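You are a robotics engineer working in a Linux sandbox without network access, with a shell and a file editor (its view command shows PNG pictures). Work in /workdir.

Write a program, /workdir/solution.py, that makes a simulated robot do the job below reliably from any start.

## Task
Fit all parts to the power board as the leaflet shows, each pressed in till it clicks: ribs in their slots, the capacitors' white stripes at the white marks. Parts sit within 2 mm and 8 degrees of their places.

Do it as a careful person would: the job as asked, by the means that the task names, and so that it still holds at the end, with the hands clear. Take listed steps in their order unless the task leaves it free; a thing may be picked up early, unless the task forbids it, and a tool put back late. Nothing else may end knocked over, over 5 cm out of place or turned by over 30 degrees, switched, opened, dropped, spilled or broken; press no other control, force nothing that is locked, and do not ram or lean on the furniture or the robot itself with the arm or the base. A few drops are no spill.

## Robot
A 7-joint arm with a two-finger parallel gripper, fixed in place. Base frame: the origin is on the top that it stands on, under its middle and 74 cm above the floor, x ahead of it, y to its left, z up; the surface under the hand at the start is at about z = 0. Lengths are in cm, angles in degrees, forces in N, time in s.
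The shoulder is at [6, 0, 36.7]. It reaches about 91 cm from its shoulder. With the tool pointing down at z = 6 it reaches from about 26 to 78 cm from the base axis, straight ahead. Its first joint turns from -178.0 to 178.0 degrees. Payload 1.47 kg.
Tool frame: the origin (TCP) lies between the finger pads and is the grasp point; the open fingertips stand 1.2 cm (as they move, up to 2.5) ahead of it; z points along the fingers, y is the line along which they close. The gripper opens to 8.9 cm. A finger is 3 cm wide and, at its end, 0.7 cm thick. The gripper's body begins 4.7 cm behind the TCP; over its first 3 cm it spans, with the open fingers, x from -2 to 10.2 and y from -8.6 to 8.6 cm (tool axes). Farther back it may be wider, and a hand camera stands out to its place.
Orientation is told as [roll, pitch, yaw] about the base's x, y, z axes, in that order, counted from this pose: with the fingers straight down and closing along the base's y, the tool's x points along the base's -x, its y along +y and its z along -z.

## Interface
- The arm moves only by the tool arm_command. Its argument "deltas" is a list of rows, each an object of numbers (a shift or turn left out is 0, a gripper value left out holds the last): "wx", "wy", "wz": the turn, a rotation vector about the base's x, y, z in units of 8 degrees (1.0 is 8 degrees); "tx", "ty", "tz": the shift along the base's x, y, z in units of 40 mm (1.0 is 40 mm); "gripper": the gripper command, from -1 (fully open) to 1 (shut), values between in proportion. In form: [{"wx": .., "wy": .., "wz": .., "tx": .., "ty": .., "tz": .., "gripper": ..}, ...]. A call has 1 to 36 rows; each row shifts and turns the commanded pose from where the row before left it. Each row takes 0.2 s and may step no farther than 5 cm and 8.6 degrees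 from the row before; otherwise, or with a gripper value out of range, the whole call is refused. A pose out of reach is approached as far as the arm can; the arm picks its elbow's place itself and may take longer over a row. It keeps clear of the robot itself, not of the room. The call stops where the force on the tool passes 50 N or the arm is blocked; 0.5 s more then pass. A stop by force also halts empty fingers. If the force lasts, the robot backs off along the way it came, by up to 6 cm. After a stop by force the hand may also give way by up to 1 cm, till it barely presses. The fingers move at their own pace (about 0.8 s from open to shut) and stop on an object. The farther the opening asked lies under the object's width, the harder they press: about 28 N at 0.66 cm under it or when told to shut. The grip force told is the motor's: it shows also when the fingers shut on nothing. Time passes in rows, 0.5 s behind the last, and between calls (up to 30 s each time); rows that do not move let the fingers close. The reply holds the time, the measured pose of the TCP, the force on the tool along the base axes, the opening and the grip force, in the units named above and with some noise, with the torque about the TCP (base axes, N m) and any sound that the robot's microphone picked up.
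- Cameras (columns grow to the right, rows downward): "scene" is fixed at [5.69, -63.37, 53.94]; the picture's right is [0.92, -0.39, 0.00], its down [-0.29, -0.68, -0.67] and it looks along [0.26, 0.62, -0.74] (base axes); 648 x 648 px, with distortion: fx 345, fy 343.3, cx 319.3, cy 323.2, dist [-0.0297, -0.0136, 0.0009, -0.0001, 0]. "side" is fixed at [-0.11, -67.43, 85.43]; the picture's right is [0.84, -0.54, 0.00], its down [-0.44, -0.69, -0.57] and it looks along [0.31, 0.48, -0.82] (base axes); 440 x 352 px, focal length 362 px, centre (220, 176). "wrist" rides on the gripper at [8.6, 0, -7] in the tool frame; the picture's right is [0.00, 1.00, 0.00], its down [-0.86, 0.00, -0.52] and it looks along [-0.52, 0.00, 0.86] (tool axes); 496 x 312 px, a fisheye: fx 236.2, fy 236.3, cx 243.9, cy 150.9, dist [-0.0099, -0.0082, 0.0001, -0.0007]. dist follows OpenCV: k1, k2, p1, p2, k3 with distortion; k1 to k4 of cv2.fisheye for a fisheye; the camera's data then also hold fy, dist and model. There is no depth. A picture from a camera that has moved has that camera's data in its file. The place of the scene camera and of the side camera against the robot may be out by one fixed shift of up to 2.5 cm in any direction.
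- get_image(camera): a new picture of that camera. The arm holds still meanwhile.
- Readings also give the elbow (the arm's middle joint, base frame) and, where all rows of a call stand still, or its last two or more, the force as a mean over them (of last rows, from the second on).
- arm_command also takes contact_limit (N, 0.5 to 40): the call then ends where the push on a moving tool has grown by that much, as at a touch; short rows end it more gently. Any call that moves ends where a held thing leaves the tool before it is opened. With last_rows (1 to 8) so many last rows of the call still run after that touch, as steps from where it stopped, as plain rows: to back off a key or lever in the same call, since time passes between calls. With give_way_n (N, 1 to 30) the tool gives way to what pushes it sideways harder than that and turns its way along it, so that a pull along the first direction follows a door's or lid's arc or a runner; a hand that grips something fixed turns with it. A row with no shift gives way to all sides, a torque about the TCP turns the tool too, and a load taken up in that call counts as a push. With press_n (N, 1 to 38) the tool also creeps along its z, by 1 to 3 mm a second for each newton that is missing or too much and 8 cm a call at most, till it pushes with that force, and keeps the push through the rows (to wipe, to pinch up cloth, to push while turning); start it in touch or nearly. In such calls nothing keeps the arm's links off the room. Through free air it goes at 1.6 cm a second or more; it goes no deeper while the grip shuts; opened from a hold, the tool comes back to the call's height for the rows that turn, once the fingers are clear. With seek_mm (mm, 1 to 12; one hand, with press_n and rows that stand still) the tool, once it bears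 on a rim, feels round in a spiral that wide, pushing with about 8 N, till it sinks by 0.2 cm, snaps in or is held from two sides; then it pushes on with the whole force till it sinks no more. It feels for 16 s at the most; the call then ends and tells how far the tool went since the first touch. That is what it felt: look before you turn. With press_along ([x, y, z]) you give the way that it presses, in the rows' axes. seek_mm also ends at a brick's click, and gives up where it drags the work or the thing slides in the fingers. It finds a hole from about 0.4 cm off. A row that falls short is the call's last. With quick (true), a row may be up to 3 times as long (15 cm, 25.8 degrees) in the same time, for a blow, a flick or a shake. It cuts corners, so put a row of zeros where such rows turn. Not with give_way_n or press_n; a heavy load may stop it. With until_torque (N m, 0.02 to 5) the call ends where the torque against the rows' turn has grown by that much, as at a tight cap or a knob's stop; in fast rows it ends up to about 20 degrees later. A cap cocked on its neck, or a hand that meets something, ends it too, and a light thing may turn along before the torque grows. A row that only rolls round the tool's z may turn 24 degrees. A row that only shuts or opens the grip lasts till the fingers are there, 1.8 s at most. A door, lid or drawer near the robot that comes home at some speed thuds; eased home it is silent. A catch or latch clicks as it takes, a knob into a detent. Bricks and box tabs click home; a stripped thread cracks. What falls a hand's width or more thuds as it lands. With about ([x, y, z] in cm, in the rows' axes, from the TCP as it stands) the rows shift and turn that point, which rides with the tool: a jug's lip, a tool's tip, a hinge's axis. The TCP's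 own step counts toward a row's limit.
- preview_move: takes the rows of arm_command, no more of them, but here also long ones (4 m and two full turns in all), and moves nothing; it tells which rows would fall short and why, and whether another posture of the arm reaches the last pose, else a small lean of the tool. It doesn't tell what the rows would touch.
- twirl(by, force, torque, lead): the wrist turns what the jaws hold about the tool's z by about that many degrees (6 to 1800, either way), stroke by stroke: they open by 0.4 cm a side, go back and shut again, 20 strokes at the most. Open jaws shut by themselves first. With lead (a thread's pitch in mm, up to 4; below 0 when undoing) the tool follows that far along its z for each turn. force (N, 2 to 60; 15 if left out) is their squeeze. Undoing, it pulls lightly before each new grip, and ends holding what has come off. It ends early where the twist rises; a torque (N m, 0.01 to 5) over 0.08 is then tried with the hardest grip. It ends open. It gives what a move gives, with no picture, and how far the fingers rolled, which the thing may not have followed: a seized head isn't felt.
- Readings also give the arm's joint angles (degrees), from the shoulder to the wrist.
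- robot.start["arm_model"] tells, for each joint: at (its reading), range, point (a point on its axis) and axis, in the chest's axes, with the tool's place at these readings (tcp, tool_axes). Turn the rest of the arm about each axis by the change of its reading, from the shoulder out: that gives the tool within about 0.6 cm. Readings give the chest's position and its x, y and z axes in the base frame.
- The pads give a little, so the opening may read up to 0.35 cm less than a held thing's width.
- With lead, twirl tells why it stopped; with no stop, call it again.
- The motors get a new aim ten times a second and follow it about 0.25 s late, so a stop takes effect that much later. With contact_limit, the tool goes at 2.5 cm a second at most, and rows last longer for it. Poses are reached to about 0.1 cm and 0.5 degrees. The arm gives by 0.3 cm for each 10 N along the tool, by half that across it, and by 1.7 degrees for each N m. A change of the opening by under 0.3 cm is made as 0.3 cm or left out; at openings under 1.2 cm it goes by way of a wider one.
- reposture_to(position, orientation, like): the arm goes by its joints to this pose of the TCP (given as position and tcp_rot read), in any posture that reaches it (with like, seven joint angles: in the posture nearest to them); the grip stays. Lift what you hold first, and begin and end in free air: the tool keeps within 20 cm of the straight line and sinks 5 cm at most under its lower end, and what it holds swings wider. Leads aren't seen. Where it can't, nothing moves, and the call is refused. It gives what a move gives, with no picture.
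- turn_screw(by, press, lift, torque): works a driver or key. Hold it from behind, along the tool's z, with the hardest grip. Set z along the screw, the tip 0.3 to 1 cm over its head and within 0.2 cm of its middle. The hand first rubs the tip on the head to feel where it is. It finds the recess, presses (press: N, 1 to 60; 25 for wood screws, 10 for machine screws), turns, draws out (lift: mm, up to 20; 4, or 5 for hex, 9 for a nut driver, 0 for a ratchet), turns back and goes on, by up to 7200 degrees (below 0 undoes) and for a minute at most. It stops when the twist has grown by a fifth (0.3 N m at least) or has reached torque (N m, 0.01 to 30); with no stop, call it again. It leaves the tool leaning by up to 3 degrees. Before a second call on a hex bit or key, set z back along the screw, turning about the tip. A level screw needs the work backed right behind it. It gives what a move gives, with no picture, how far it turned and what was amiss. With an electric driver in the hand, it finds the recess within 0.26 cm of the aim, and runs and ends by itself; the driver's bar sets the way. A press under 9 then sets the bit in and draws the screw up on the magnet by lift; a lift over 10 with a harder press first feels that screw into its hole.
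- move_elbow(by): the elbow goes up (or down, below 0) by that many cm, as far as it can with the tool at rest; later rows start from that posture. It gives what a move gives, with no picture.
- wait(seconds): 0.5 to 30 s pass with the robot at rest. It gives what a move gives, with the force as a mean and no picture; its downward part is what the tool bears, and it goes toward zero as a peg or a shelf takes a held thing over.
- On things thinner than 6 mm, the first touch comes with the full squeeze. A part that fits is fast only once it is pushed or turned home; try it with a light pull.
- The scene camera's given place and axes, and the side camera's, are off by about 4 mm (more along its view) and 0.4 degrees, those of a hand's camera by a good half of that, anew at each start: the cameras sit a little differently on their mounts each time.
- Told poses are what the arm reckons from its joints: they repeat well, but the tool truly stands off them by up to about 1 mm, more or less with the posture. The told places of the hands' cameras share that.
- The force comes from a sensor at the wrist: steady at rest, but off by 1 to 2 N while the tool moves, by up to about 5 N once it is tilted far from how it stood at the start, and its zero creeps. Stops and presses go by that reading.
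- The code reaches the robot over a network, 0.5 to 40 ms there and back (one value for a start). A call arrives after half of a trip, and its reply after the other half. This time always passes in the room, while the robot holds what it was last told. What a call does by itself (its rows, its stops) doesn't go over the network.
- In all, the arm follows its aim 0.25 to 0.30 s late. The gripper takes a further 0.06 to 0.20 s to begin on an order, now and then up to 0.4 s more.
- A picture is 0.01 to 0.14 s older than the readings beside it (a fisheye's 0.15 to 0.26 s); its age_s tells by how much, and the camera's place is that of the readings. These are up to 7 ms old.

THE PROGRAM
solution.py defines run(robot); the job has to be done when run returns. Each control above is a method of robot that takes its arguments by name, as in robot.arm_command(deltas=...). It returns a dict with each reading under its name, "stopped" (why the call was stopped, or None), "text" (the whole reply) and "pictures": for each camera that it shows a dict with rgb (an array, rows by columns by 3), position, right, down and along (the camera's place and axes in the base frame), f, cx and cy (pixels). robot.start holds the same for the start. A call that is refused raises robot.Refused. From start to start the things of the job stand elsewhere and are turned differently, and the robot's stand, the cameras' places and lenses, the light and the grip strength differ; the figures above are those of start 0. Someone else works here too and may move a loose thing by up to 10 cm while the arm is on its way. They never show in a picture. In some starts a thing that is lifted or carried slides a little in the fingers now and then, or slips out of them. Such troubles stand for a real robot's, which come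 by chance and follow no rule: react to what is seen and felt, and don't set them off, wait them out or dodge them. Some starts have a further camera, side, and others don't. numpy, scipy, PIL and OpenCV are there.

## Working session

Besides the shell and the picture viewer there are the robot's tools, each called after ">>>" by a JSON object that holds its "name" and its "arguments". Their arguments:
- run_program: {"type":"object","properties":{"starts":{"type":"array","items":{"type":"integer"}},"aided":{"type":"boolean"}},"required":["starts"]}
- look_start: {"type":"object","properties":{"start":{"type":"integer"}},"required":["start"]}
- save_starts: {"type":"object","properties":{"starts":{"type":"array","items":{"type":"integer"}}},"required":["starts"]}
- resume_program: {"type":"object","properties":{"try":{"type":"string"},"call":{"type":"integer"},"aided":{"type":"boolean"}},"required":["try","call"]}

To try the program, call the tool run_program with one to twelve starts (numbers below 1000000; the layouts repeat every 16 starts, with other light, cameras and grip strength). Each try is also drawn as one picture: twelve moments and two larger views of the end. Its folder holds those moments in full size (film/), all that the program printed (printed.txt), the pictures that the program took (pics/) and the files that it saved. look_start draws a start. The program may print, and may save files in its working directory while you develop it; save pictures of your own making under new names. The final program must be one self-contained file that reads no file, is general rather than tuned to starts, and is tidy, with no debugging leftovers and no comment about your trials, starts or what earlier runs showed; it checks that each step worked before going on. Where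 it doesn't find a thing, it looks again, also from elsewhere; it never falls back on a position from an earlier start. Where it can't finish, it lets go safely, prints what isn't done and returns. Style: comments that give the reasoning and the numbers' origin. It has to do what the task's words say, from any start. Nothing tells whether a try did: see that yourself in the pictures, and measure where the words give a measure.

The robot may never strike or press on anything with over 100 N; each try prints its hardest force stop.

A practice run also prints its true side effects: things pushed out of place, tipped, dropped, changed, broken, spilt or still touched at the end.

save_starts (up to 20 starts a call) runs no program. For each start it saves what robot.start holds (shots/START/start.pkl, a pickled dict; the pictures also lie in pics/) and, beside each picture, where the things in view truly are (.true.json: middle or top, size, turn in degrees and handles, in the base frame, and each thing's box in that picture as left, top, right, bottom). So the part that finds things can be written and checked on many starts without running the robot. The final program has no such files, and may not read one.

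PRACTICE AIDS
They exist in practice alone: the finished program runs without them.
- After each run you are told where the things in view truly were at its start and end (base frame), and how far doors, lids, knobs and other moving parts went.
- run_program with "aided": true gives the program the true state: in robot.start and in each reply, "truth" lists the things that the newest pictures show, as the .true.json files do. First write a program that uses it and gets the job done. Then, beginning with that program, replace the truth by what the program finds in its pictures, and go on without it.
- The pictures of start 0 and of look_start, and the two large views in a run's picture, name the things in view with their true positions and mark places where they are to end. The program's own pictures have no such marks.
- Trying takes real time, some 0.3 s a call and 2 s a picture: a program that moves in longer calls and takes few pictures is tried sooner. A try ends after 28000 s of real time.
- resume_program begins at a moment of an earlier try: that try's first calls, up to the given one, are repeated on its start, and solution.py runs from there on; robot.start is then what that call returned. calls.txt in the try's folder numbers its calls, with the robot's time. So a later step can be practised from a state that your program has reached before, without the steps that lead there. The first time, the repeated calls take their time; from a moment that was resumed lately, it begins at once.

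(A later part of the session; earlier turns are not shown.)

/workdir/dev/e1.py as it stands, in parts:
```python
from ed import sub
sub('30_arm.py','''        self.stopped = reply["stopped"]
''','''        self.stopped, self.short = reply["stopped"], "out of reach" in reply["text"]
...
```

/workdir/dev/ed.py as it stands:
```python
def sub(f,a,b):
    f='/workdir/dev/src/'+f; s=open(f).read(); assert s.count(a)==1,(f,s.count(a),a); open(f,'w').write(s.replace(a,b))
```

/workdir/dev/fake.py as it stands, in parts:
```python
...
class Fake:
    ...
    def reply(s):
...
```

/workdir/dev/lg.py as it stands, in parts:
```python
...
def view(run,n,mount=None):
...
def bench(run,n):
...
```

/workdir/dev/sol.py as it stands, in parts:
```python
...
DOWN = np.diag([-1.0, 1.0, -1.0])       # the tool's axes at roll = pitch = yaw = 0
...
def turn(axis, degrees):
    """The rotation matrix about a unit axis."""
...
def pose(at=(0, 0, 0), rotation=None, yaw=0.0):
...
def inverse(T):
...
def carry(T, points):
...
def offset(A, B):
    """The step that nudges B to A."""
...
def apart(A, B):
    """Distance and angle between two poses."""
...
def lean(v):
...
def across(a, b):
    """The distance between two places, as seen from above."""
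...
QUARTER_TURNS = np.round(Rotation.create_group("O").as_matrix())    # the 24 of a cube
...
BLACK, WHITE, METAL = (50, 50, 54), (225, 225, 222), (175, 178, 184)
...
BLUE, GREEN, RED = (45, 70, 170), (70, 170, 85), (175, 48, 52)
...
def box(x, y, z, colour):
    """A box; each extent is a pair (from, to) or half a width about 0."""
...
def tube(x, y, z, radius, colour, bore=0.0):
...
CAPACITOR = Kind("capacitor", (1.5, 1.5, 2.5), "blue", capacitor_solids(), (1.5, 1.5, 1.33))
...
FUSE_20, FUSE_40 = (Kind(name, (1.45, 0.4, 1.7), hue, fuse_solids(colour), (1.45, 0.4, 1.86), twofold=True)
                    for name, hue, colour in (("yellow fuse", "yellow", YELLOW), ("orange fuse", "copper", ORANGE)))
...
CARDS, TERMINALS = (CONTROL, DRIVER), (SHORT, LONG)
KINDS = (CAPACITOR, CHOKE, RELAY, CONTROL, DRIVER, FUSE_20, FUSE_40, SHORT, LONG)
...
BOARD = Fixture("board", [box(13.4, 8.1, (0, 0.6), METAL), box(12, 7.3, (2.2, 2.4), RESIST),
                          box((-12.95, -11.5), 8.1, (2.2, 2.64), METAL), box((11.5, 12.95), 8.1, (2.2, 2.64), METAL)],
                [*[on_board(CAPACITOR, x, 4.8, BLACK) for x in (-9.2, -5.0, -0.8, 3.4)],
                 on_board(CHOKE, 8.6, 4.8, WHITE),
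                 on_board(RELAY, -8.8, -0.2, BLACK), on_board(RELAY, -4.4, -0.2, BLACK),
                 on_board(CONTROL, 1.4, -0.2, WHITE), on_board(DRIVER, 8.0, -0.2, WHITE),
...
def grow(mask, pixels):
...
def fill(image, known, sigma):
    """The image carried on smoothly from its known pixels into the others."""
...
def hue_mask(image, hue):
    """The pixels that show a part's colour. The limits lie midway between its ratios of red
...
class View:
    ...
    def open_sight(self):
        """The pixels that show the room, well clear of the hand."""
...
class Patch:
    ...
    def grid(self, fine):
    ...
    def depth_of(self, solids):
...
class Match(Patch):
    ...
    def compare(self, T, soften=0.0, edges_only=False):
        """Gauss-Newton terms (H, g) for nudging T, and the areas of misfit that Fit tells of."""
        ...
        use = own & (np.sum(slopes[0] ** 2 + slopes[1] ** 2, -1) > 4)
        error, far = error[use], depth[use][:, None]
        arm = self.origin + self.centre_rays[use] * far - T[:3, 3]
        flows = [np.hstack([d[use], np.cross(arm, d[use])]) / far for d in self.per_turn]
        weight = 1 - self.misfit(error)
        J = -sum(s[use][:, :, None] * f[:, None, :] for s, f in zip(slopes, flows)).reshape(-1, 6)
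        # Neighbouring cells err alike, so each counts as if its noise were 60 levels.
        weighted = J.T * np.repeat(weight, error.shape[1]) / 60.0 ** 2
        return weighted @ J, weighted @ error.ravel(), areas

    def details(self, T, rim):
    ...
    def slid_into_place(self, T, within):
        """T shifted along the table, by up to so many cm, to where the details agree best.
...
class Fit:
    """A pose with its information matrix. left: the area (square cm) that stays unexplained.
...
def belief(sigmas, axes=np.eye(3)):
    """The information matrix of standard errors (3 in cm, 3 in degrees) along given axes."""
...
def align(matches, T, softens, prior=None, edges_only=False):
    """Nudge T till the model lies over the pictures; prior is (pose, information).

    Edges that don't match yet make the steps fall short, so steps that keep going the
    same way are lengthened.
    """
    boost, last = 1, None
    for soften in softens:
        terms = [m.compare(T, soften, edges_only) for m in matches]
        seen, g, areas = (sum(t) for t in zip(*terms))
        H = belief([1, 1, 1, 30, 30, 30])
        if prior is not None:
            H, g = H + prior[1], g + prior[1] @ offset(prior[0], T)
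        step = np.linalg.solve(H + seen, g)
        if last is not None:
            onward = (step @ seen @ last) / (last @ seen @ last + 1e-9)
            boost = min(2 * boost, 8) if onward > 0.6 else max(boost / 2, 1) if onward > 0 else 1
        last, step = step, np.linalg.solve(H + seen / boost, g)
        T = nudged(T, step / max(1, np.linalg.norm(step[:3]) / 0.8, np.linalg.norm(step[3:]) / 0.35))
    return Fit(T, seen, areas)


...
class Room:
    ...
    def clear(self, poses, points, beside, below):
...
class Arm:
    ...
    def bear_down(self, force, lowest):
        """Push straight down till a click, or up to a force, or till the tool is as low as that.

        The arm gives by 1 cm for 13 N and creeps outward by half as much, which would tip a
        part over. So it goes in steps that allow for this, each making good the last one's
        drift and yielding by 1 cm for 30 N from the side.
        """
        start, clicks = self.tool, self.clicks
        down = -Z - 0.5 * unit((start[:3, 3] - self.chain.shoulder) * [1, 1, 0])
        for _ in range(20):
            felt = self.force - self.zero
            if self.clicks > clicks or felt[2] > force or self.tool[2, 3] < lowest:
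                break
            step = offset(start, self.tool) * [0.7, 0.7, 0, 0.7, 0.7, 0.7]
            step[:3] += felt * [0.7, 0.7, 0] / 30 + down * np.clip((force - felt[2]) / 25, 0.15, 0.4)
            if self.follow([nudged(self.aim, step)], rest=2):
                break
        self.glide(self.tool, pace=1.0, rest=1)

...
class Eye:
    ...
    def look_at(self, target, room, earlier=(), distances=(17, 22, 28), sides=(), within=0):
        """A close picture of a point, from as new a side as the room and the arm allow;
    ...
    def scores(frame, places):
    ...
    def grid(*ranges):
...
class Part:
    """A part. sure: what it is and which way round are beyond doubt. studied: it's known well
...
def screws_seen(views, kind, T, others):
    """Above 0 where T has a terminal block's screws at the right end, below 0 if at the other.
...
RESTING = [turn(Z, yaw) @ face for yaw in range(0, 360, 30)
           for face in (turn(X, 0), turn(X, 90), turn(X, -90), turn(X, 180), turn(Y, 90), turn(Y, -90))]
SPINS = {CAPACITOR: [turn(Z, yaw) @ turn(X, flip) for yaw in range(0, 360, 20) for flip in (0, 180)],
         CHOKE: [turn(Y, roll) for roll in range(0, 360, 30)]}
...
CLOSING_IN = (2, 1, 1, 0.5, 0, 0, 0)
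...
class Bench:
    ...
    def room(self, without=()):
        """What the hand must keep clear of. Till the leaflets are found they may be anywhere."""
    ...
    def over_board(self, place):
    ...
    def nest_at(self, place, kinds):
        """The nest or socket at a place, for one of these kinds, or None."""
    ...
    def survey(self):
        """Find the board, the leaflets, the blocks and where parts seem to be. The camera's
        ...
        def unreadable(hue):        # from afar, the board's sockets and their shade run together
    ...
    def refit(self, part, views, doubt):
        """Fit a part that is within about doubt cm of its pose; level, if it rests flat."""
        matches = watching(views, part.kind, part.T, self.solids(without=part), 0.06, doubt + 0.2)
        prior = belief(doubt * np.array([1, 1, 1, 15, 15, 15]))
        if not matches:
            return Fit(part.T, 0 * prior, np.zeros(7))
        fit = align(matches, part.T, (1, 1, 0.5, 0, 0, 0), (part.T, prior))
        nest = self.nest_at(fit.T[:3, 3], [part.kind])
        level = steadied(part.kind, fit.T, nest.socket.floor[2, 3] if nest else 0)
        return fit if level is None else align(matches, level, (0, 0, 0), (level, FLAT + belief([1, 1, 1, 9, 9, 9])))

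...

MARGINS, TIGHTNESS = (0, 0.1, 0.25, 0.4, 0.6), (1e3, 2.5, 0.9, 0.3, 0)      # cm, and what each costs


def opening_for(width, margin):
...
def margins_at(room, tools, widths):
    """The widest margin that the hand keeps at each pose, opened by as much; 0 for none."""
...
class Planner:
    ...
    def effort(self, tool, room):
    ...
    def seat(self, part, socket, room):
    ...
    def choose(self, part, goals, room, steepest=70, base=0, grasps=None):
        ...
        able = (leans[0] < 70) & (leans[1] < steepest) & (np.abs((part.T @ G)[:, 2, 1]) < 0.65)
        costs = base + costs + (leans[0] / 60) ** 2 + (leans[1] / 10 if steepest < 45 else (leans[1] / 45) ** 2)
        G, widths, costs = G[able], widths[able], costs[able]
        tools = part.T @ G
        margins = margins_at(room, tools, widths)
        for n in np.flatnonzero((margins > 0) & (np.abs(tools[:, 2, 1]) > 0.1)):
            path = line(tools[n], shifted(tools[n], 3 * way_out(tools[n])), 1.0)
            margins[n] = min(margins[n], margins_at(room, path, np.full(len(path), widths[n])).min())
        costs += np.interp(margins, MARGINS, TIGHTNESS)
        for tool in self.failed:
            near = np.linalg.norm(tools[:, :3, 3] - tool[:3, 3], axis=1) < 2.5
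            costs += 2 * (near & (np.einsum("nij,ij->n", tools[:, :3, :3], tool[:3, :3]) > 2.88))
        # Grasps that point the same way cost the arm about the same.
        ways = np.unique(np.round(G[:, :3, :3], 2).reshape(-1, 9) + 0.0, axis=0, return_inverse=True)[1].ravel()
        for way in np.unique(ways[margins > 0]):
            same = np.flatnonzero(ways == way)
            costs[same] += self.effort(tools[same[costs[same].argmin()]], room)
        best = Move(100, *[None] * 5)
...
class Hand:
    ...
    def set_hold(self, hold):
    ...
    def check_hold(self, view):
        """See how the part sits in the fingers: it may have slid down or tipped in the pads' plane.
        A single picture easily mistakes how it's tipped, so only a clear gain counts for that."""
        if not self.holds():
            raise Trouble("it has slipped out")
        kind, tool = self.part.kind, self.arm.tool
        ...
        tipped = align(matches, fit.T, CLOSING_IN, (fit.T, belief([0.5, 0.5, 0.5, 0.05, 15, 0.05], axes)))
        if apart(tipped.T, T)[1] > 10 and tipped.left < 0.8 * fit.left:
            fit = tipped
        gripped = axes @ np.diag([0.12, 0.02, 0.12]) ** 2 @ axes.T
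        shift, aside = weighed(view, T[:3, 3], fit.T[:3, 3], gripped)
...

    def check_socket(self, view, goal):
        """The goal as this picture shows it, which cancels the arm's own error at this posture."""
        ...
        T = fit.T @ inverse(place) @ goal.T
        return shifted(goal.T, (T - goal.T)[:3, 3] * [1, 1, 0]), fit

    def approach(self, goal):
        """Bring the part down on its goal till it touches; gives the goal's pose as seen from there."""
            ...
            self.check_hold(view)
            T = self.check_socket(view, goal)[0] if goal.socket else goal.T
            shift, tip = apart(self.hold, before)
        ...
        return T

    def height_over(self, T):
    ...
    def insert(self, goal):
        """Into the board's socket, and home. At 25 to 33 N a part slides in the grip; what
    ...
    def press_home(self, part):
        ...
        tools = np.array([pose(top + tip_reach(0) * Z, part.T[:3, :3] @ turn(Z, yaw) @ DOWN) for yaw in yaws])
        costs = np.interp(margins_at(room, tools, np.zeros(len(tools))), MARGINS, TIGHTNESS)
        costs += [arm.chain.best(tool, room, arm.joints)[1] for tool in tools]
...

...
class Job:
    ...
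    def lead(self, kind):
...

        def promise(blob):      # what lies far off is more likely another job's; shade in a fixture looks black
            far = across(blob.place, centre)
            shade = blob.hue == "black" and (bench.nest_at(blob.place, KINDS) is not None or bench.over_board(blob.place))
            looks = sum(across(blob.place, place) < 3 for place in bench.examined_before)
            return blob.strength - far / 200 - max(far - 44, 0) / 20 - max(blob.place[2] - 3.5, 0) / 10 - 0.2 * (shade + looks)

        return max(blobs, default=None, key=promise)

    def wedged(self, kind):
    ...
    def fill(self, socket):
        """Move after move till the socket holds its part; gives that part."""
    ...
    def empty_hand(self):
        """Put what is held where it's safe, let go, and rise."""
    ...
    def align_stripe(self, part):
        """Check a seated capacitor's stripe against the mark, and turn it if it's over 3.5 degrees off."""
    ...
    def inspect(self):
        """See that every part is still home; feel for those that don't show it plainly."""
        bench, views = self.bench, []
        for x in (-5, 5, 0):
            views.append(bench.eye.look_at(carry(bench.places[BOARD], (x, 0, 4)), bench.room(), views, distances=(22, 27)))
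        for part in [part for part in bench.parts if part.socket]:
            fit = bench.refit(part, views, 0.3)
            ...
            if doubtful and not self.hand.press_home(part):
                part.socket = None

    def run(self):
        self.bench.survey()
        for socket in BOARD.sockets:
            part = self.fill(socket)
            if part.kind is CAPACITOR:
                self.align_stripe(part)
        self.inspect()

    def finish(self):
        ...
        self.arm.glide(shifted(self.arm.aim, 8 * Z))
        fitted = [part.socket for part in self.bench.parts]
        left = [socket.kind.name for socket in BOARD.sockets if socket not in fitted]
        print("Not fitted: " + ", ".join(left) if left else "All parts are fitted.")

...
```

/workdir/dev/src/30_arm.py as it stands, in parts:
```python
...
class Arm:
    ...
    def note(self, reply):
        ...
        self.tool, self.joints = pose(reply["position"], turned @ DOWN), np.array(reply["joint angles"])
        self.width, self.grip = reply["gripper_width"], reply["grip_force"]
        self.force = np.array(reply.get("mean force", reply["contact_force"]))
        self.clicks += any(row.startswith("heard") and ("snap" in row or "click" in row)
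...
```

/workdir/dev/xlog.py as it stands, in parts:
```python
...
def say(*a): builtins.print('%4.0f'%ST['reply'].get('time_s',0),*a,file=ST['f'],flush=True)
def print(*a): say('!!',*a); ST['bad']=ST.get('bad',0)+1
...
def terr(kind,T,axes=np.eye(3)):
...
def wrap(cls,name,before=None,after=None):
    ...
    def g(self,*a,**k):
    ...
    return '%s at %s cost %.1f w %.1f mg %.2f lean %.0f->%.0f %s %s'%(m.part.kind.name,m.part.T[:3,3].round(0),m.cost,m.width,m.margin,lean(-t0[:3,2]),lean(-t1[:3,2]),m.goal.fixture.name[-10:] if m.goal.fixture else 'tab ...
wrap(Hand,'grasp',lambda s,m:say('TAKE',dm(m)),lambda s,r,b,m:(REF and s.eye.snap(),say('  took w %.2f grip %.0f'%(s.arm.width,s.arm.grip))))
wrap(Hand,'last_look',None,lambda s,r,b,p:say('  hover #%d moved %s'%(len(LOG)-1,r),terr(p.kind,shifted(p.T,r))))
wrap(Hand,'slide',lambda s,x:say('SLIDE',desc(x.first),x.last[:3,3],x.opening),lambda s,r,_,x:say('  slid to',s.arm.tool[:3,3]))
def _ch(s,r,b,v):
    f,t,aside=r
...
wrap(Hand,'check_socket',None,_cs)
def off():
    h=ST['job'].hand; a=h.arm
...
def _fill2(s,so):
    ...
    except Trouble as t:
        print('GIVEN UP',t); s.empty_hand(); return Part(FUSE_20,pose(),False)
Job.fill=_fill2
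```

```bash
cd /workdir/dev; cat build.py; awk 'length>120{print FILENAME":"FNR": "length": "$0}' src/*.py
```

```text
import glob,sys
src=''.join(open(f).read() for f in sorted(glob.glob('/workdir/dev/src/*.py')))
open('/workdir/dev/sol.py','w').write(src)
if len(sys.argv)>1:
    extra=''.join('\n\n'+open(f).read() for f in sys.argv[1:] if f!='final')
    open('/workdir/solution.py','w').write(src+extra)
src/10_models.py:119: 124:     return [tube(0, 0, (-2.1, 2.42), 1.46, BLUE), tube(0, 0, (-2.1, 2.49), 1.38, BLUE), tube(0, 0, (2.4, 2.5), 1.15, METAL),
src/20_vision.py:233: 125:         areas = np.array([left.sum(), left[own].sum(), bare[own].sum(), on[own].sum(), a @ b, a @ a, b @ b]) * self.cell ** 2
src/40_find.py:149: 126:             poses, fine = scores(T, grid(np.linspace(-reach, reach, steps), np.linspace(-0.9, 0.9, 7), np.linspace(-3, 3, 7)))
src/45_parts.py:37: 121:         seen = view.open_sight().ravel()[pixel] & (np.linalg.norm(points - whole.origin, axis=-1) < depth.ravel()[pixel])
src/45_parts.py:40: 121:             explained = hue_mask(model.colours, hue)[faces] & (faces >= 0) | np.isfinite(whole.depth_of(unreadable(hue)))
src/45_parts.py:124: 121:     guesses = [(kind, pose((*place[:2], max(place[2], np.abs(R[2]) @ kind.half)), R)) for kind in kinds for R in RESTING]
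src/45_parts.py:135: 121:                          for R in SPINS.get(other, QUARTER_TURNS) if abs(np.abs(R[2]) @ other.half - kind.half[2]) < 0.7]
src/50_bench.py:6: 124: STAND = [box((-15, 14.3), (-13.4, 22), (0, 10.5), BLACK), tube(6, 0, (0, 30), 7.5, WHITE), tube(-12, 17, (0, 90), 6, BLACK)]
src/50_bench.py:242: 123:         before = [(part.kind, part.T) for part in doubtful if part.kind in kinds and across(part.T[:3, 3], blob.place) < 2]
src/55_plan.py:148: 123:                     above = min(self.effort(pose(seat[:3, 3] + 3 * Z, turn(Z, yaw) @ DOWN), room) for yaw in (0, 120, 240))
src/55_plan.py:160: 126:         sides = [(turn(X, 90), 0), (turn(X, -90), 1.5 * (part.kind.rib is not None)), (turn(Y, 90), 1.5), (turn(Y, -90), 1.5)]
src/55_plan.py:237: 126:             totals = costs[left] + goal.cost + np.interp(margins_at(room, goal.T @ G[left], widths[left]), MARGINS, TIGHTNESS)
src/60_hand.py:30: 121:         if part.kind in TERMINALS and lean(part.T[:3, 2]) < 20 and screws_seen([view], part.kind, fit.T, others) < -0.05:
src/60_hand.py:89: 130:         mistaken = slid and fit.left > 0.88 * align(matches, T, CLOSING_IN, (T, belief([0.2, 0.2, 0.005, 0.05, 0.05, 0.05]))).left
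src/60_hand.py:92: 127:             self.set_hold(inverse(tool) @ pose(T[:3, 3] + (slide if slid else shift), (fit.T if fit is tipped else T)[:3, :3]))
src/60_hand.py:104: 127:         fit, other = (align([match], T, CLOSING_IN[1:], (T, steady), True) for T in (place, match.slid_into_place(place, 0.8)))
src/60_hand.py:142: 122:         inside = arm.clicks > clicks or self.height_over(T) < max(min(touched - 0.3, 0.72 + self.doubt), 0.4 - self.doubt)
src/70_job.py:29: 122:             shade = blob.hue == "black" and (bench.nest_at(blob.place, KINDS) is not None or bench.over_board(blob.place))
src/70_job.py:31: 127:             return blob.strength - far / 200 - max(far - 44, 0) / 20 - max(blob.place[2] - 3.5, 0) / 10 - 0.2 * (shade + looks)
src/70_job.py:176: 123:             views.append(bench.eye.look_at(carry(bench.places[BOARD], (x, 0, 4)), bench.room(), views, distances=(22, 27)))
```

```bash
cd /workdir/dev; cat > /tmp/e.py <<'E'
from ed import sub
sub('10_models.py','''    return [tube(0, 0, (-2.1, 2.42), 1.46, BLUE), tube(0, 0, (-2.1, 2.49), 1.38, BLUE), tube(0, 0, (2.4, 2.5), 1.15, METAL),
''','''    return [tube(0, 0, (-2.1, 2.42), 1.46, BLUE), tube(0, 0, (-2.1, 2.49), 1.38, BLUE),
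            tube(0, 0, (2.4, 2.5), 1.15, METAL),
''')
sub('20_vision.py','''        areas = np.array([left.sum(), left[own].sum(), bare[own].sum(), on[own].sum(), a @ b, a @ a, b @ b]) * self.cell ** 2
''','''        sums = np.array([left.sum(), left[own].sum(), bare[own].sum(), on[own].sum(), a @ b, a @ a, b @ b])
''')
sub('20_vision.py','''weighted @ error.ravel(), areas
''','''weighted @ error.ravel(), sums * self.cell ** 2
''')
sub('40_find.py','''            poses, fine = scores(T, grid(np.linspace(-reach, reach, steps), np.linspace(-0.9, 0.9, 7), np.linspace(-3, 3, 7)))
''','''            shifts = grid(np.linspace(-reach, reach, steps), np.linspace(-0.9, 0.9, 7), np.linspace(-3, 3, 7))
            poses, fine = scores(T, shifts)
''')
sub('45_parts.py','''        seen = view.open_sight().ravel()[pixel] & (np.linalg.norm(points - whole.origin, axis=-1) < depth.ravel()[pixel])
''','''        seen = view.open_sight().ravel()[pixel]
        seen &= np.linalg.norm(points - whole.origin, axis=-1) < depth.ravel()[pixel]
''')
sub('45_parts.py','''            explained = hue_mask(model.colours, hue)[faces] & (faces >= 0) | np.isfinite(whole.depth_of(unreadable(hue)))
            explained = grow(explained, 1 + 0.25 * per_cm)
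''','''            explained = hue_mask(model.colours, hue)[faces] & (faces >= 0)
            explained = grow(explained | np.isfinite(whole.depth_of(unreadable(hue))), 1 + 0.25 * per_cm)
''')
sub('45_parts.py','''    guesses = [(kind, pose((*place[:2], max(place[2], np.abs(R[2]) @ kind.half)), R)) for kind in kinds for R in RESTING]
''','''    guesses = [(kind, pose((*place[:2], max(place[2], np.abs(R[2]) @ kind.half)), R))
               for kind in kinds for R in RESTING]
''')
sub('45_parts.py','''                         for R in SPINS.get(other, QUARTER_TURNS) if abs(np.abs(R[2]) @ other.half - kind.half[2]) < 0.7]
''','''                         for R in SPINS.get(other, QUARTER_TURNS)
                         if abs(np.abs(R[2]) @ other.half - kind.half[2]) < 0.7]
''')
sub('50_bench.py','''STAND = [box((-15, 14.3), (-13.4, 22), (0, 10.5), BLACK), tube(6, 0, (0, 30), 7.5, WHITE), tube(-12, 17, (0, 90), 6, BLACK)]
''','''STAND = [box((-15, 14.3), (-13.4, 22), (0, 10.5), BLACK), tube(6, 0, (0, 30), 7.5, WHITE),
         tube(-12, 17, (0, 90), 6, BLACK)]
''')
sub('50_bench.py','''        before = [(part.kind, part.T) for part in doubtful if part.kind in kinds and across(part.T[:3, 3], blob.place) < 2]
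''','''        before = [(part.kind, part.T) for part in doubtful
                  if part.kind in kinds and across(part.T[:3, 3], blob.place) < 2]
''')
sub('55_plan.py','''                    above = min(self.effort(pose(seat[:3, 3] + 3 * Z, turn(Z, yaw) @ DOWN), room) for yaw in (0, 120, 240))
                    cost = min(above, 5) + 4 * (fixture is BOARD)
''','''                    above = [pose(seat[:3, 3] + 3 * Z, turn(Z, yaw) @ DOWN) for yaw in (0, 120, 240)]
                    cost = min(5, *(self.effort(tool, room) for tool in above)) + 4 * (fixture is BOARD)
''')
sub('55_plan.py','''        sides = [(turn(X, 90), 0), (turn(X, -90), 1.5 * (part.kind.rib is not None)), (turn(Y, 90), 1.5), (turn(Y, -90), 1.5)]
''','''        on_rib = 1.5 * (part.kind.rib is not None)
        sides = [(turn(X, 90), 0), (turn(X, -90), on_rib), (turn(Y, 90), 1.5), (turn(Y, -90), 1.5)]
''')
sub('55_plan.py','''            totals = costs[left] + goal.cost + np.interp(margins_at(room, goal.T @ G[left], widths[left]), MARGINS, TIGHTNESS)
''','''            totals = costs[left] + goal.cost + tightness(margins_at(room, goal.T @ G[left], widths[left]))
''')
sub('55_plan.py','''        costs += np.interp(margins, MARGINS, TIGHTNESS)
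''','''        costs += tightness(margins)
''')
sub('55_plan.py','''MARGINS, TIGHTNESS = (0, 0.1, 0.25, 0.4, 0.6), (1e3, 2.5, 0.9, 0.3, 0)      # cm, and what each costs

''','''MARGINS = (0, 0.1, 0.25, 0.4, 0.6)      # the arm and a fit are each good to about 0.1


def tightness(margins):
    """What it costs to work with so little room."""
    return np.interp(margins, MARGINS, (1e3, 2.5, 0.9, 0.3, 0))

''')
sub('60_hand.py','''np.interp(margins_at(room, tools, np.zeros(len(tools))), MARGINS, TIGHTNESS)''','''tightness(margins_at(room, tools, np.zeros(len(tools))))''')
sub('60_hand.py','''        if part.kind in TERMINALS and lean(part.T[:3, 2]) < 20 and screws_seen([view], part.kind, fit.T, others) < -0.05:
''','''        standing = part.kind in TERMINALS and lean(part.T[:3, 2]) < 20
        if standing and screws_seen([view], part.kind, fit.T, others) < -0.05:
''')
sub('60_hand.py','''        if apart(tipped.T, T)[1] > 10 and tipped.left < 0.8 * fit.left:
            fit = tipped
''','''        rotation = T[:3, :3]
        if apart(tipped.T, T)[1] > 10 and tipped.left < 0.8 * fit.left:
            fit, rotation = tipped, tipped.T[:3, :3]
''')
sub('60_hand.py','''        mistaken = slid and fit.left > 0.88 * align(matches, T, CLOSING_IN, (T, belief([0.2, 0.2, 0.005, 0.05, 0.05, 0.05]))).left
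''','''        as_high = belief([0.2, 0.2, 0.005, 0.05, 0.05, 0.05])
        mistaken = slid and fit.left > 0.88 * align(matches, T, CLOSING_IN, (T, as_high)).left
''')
sub('60_hand.py','''            self.set_hold(inverse(tool) @ pose(T[:3, 3] + (slide if slid else shift), (fit.T if fit is tipped else T)[:3, :3]))
            self.doubt = max(self.doubt, 0.4 * slid)
        return fit, tipped, aside
''','''            self.set_hold(inverse(tool) @ pose(T[:3, 3] + (slide if slid else shift), rotation))
            self.doubt = max(self.doubt, 0.4 * slid)
''')
sub('60_hand.py','''        fit, other = (align([match], T, CLOSING_IN[1:], (T, steady), True) for T in (place, match.slid_into_place(place, 0.8)))
''','''        fit, other = (align([match], T, CLOSING_IN[1:], (T, steady), edges_only=True)
                      for T in (place, match.slid_into_place(place, 0.8)))
''')
sub('60_hand.py','''[1, 1, 0]), fit

''','''[1, 1, 0])

''')
sub('60_hand.py','''self.check_socket(view, goal)[0] if''','''self.check_socket(view, goal) if''')
sub('60_hand.py','''        inside = arm.clicks > clicks or self.height_over(T) < max(min(touched - 0.3, 0.72 + self.doubt), 0.4 - self.doubt)
''','''        low_enough = np.clip(touched - 0.3, 0.4 - self.doubt, 0.72 + self.doubt)
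        inside = arm.clicks > clicks or self.height_over(T) < low_enough
''')
sub('70_job.py','''        def promise(blob):      # what lies far off is more likely another job's; shade in a fixture looks black
            far = across(blob.place, centre)
            shade = blob.hue == "black" and (bench.nest_at(blob.place, KINDS) is not None or bench.over_board(blob.place))
            looks = sum(across(blob.place, place) < 3 for place in bench.examined_before)
            return blob.strength - far / 200 - max(far - 44, 0) / 20 - max(blob.place[2] - 3.5, 0) / 10 - 0.2 * (shade + looks)
''','''        def promise(blob):
            """What lies far off or stands high is more likely another job's; shade in a fixture looks black."""
            far = across(blob.place, centre)
            foreign = far / 200 + max(far - 44, 0) / 20 + max(blob.place[2] - 3.5, 0) / 10
            shade = blob.hue == "black" and bool(bench.nest_at(blob.place, KINDS) or bench.over_board(blob.place))
            looks = sum(across(blob.place, place) < 3 for place in bench.examined_before)
            return blob.strength - foreign - 0.2 * (shade + looks)
''')
sub('70_job.py','''        bench, views = self.bench, []
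        for x in (-5, 5, 0):
            views.append(bench.eye.look_at(carry(bench.places[BOARD], (x, 0, 4)), bench.room(), views, distances=(22, 27)))
''','''        bench, views = self.bench, []
        for place in carry(bench.places[BOARD], [(-5, 0, 4), (5, 0, 4), (0, 0, 4)]):
            views.append(bench.eye.look_at(place, bench.room(), views, distances=(22, 27)))
''')
sub('70_job.py','''    def run(self):
        self.bench.survey()
        for socket in BOARD.sockets:
            part = self.fill(socket)
            if part.kind is CAPACITOR:
                self.align_stripe(part)
        self.inspect()
''','''    def empty_sockets(self):
        return [socket for socket in BOARD.sockets if all(part.socket is not socket for part in self.bench.parts)]

    def run(self):
        self.bench.survey()
        for _ in range(3):
            for socket in self.empty_sockets():
                part = self.fill(socket)
                if part.kind is CAPACITOR:
                    self.align_stripe(part)
            self.inspect()
            if not self.empty_sockets():
                break
''')
sub('70_job.py','''                part.socket = None
''','''                part.socket, part.sure, part.studied = None, False, False
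''')
sub('70_job.py','''        fitted = [part.socket for part in self.bench.parts]
        left = [socket.kind.name for socket in BOARD.sockets if socket not in fitted]
''','''        left = [socket.kind.name for socket in self.empty_sockets()]
''')
E
PYTHONPATH=. python3 /tmp/e.py; python3 build.py; awk 'length>120{print FILENAME":"FNR": "length": "$0}' src/*.py; python3 -m pyflakes sol.py 2>&1 | head -3
python3 - <<'E'
s=open('xlog.py').read()
a=s.index('def _ch('); b=s.index('def off()')
s=s[:a]+'''FITLOG=[]
_align=align
def align(*a,**k):
    f=_align(*a,**k); FITLOG.append(f); del FITLOG[:-8]; return f
def _ch(s,r,b,v):
    f=min(FITLOG[:4],key=lambda f:f.left); t=FITLOG[4]
    say('  hold #%d sh %.2f e %.2f tip %.0f gain %.2f d %s'%(v.n,f.share,f.edges,apart(t.T,s.arm.tool@b)[1],t.left/max(f.left,1e-6),(offset(s.hold,b)*[1,1,1,57,57,57])[[0,2,4]]),terr(s.part.kind,s.arm.tool@s.hold),'SLID' if s.doubt else '')
wrap(Hand,'check_hold',lambda s,v:(FITLOG.clear(),s.hold)[1],_ch)
def _cs(s,r,b,v,g): say('  socket d %s e %.2f'%(r[:2,3]-g.T[:2,3],max(f.edges for f in FITLOG[-2:])))
wrap(Hand,'check_socket',None,_cs)
'''+s[b:]
s=s.replace("print('GIVEN UP',t); s.empty_hand(); return Part(FUSE_20,pose(),False)","print('GIVEN UP',t); s.empty_hand(); ST.setdefault('gave',[]).append(so); return Part(FUSE_20,pose(),False)")
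s+='''
_es=Job.empty_sockets
Job.empty_sockets=lambda s:[so for so in _es(s) if so not in ST.get('gave',[])]
'''
open('xlog.py','w').write(s)
E
grep -n "def finish" -A22 src/70_job.py
```

```text
python3.13: No module named pyflakes
199:    def finish(self):
200-        """Leave the hand empty and clear, and tell what isn't done."""
201-        self.empty_hand()
202-        self.arm.glide(shifted(self.arm.aim, 8 * Z))
203-        left = [socket.kind.name for socket in self.empty_sockets()]
204-        print("Not fitted: " + ", ".join(left) if left else "All parts are fitted.")
205-
206-
207-def run(robot):
208-    job = Job(robot)
209-    try:
210-        job.run()
211-    except (Trouble, robot.Refused) as trouble:
212-        print("Stopped:", trouble)
213-    job.finish()
```

```bash
cd /workdir/dev; cat > /tmp/e.py <<'E'
from ed import sub
sub('20_vision.py','''        terms = [m.compare(T, soften, edges_only) for m in matches]
''','''        terms = [m.compare(T, soften, edges_only) for m in matches] or [(np.zeros((6, 6)), np.zeros(6), np.zeros(7))]
''')
sub('50_bench.py','''        if not matches:
            return Fit(part.T, 0 * prior, np.zeros(7))
''','')
E
PYTHONPATH=. python3 /tmp/e.py; python3 build.py xlog.py; cp -r src src_bak13; python3 - <<'E'
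import ast,builtins,sys
sys.path.insert(0,'/workdir/dev')
src=open('/workdir/dev/sol.py').read(); t=ast.parse(src)
import sol
names={n.id for n in ast.walk(t) if isinstance(n,ast.Name) and isinstance(n.ctx,ast.Load)}
stored={n.id for n in ast.walk(t) if isinstance(n,ast.Name) and isinstance(n.ctx,ast.Store)}|{a.arg for n in ast.walk(t) if isinstance(n,ast.arguments) for a in n.args+n.kwonlyargs+[x for x in (n.vararg,n.kwarg) if x]}|{n.name for n in ast.walk(t) if isinstance(n,(ast.FunctionDef,ast.ExceptHandler))}
print('undefined',names-stored-set(dir(sol))-set(dir(builtins)))
attrs={n.attr for n in ast.walk(t) if isinstance(n,ast.Attribute) and isinstance(n.ctx,ast.Load)}
print('unused',[n.name for n in ast.walk(t) if isinstance(n,(ast.FunctionDef,ast.ClassDef)) and n.name not in names|attrs and not n.name.startswith('__')],[k for k in dir(sol) if k.isupper() and k not in names],
 {n.attr for n in ast.walk(t) if isinstance(n,ast.Attribute) and isinstance(n.ctx,ast.Store)}-attrs)
f=sol.align([],sol.pose(),(1,0,0)); print(f.share,f.area,f.edges)
E
```

```text
undefined set()
unused [] [] {'grip'}
1.0 0.0 0.0
```

```bash
cd /workdir/dev; cat > /tmp/e.py <<'E'
from ed import sub
sub('30_arm.py','''        self.width, self.grip = reply["gripper_width"], reply["grip_force"]
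''','''        self.width = reply["gripper_width"]
''')
E
PYTHONPATH=. python3 /tmp/e.py; sed -i "s/(s.arm.width,s.arm.grip)/(s.arm.width,ST['reply']['grip_force'])/" xlog.py; grep -c "\.grip\b" xlog.py src/*.py | grep -v ":0"; python3 build.py xlog.py
```

```text
(no output)
```

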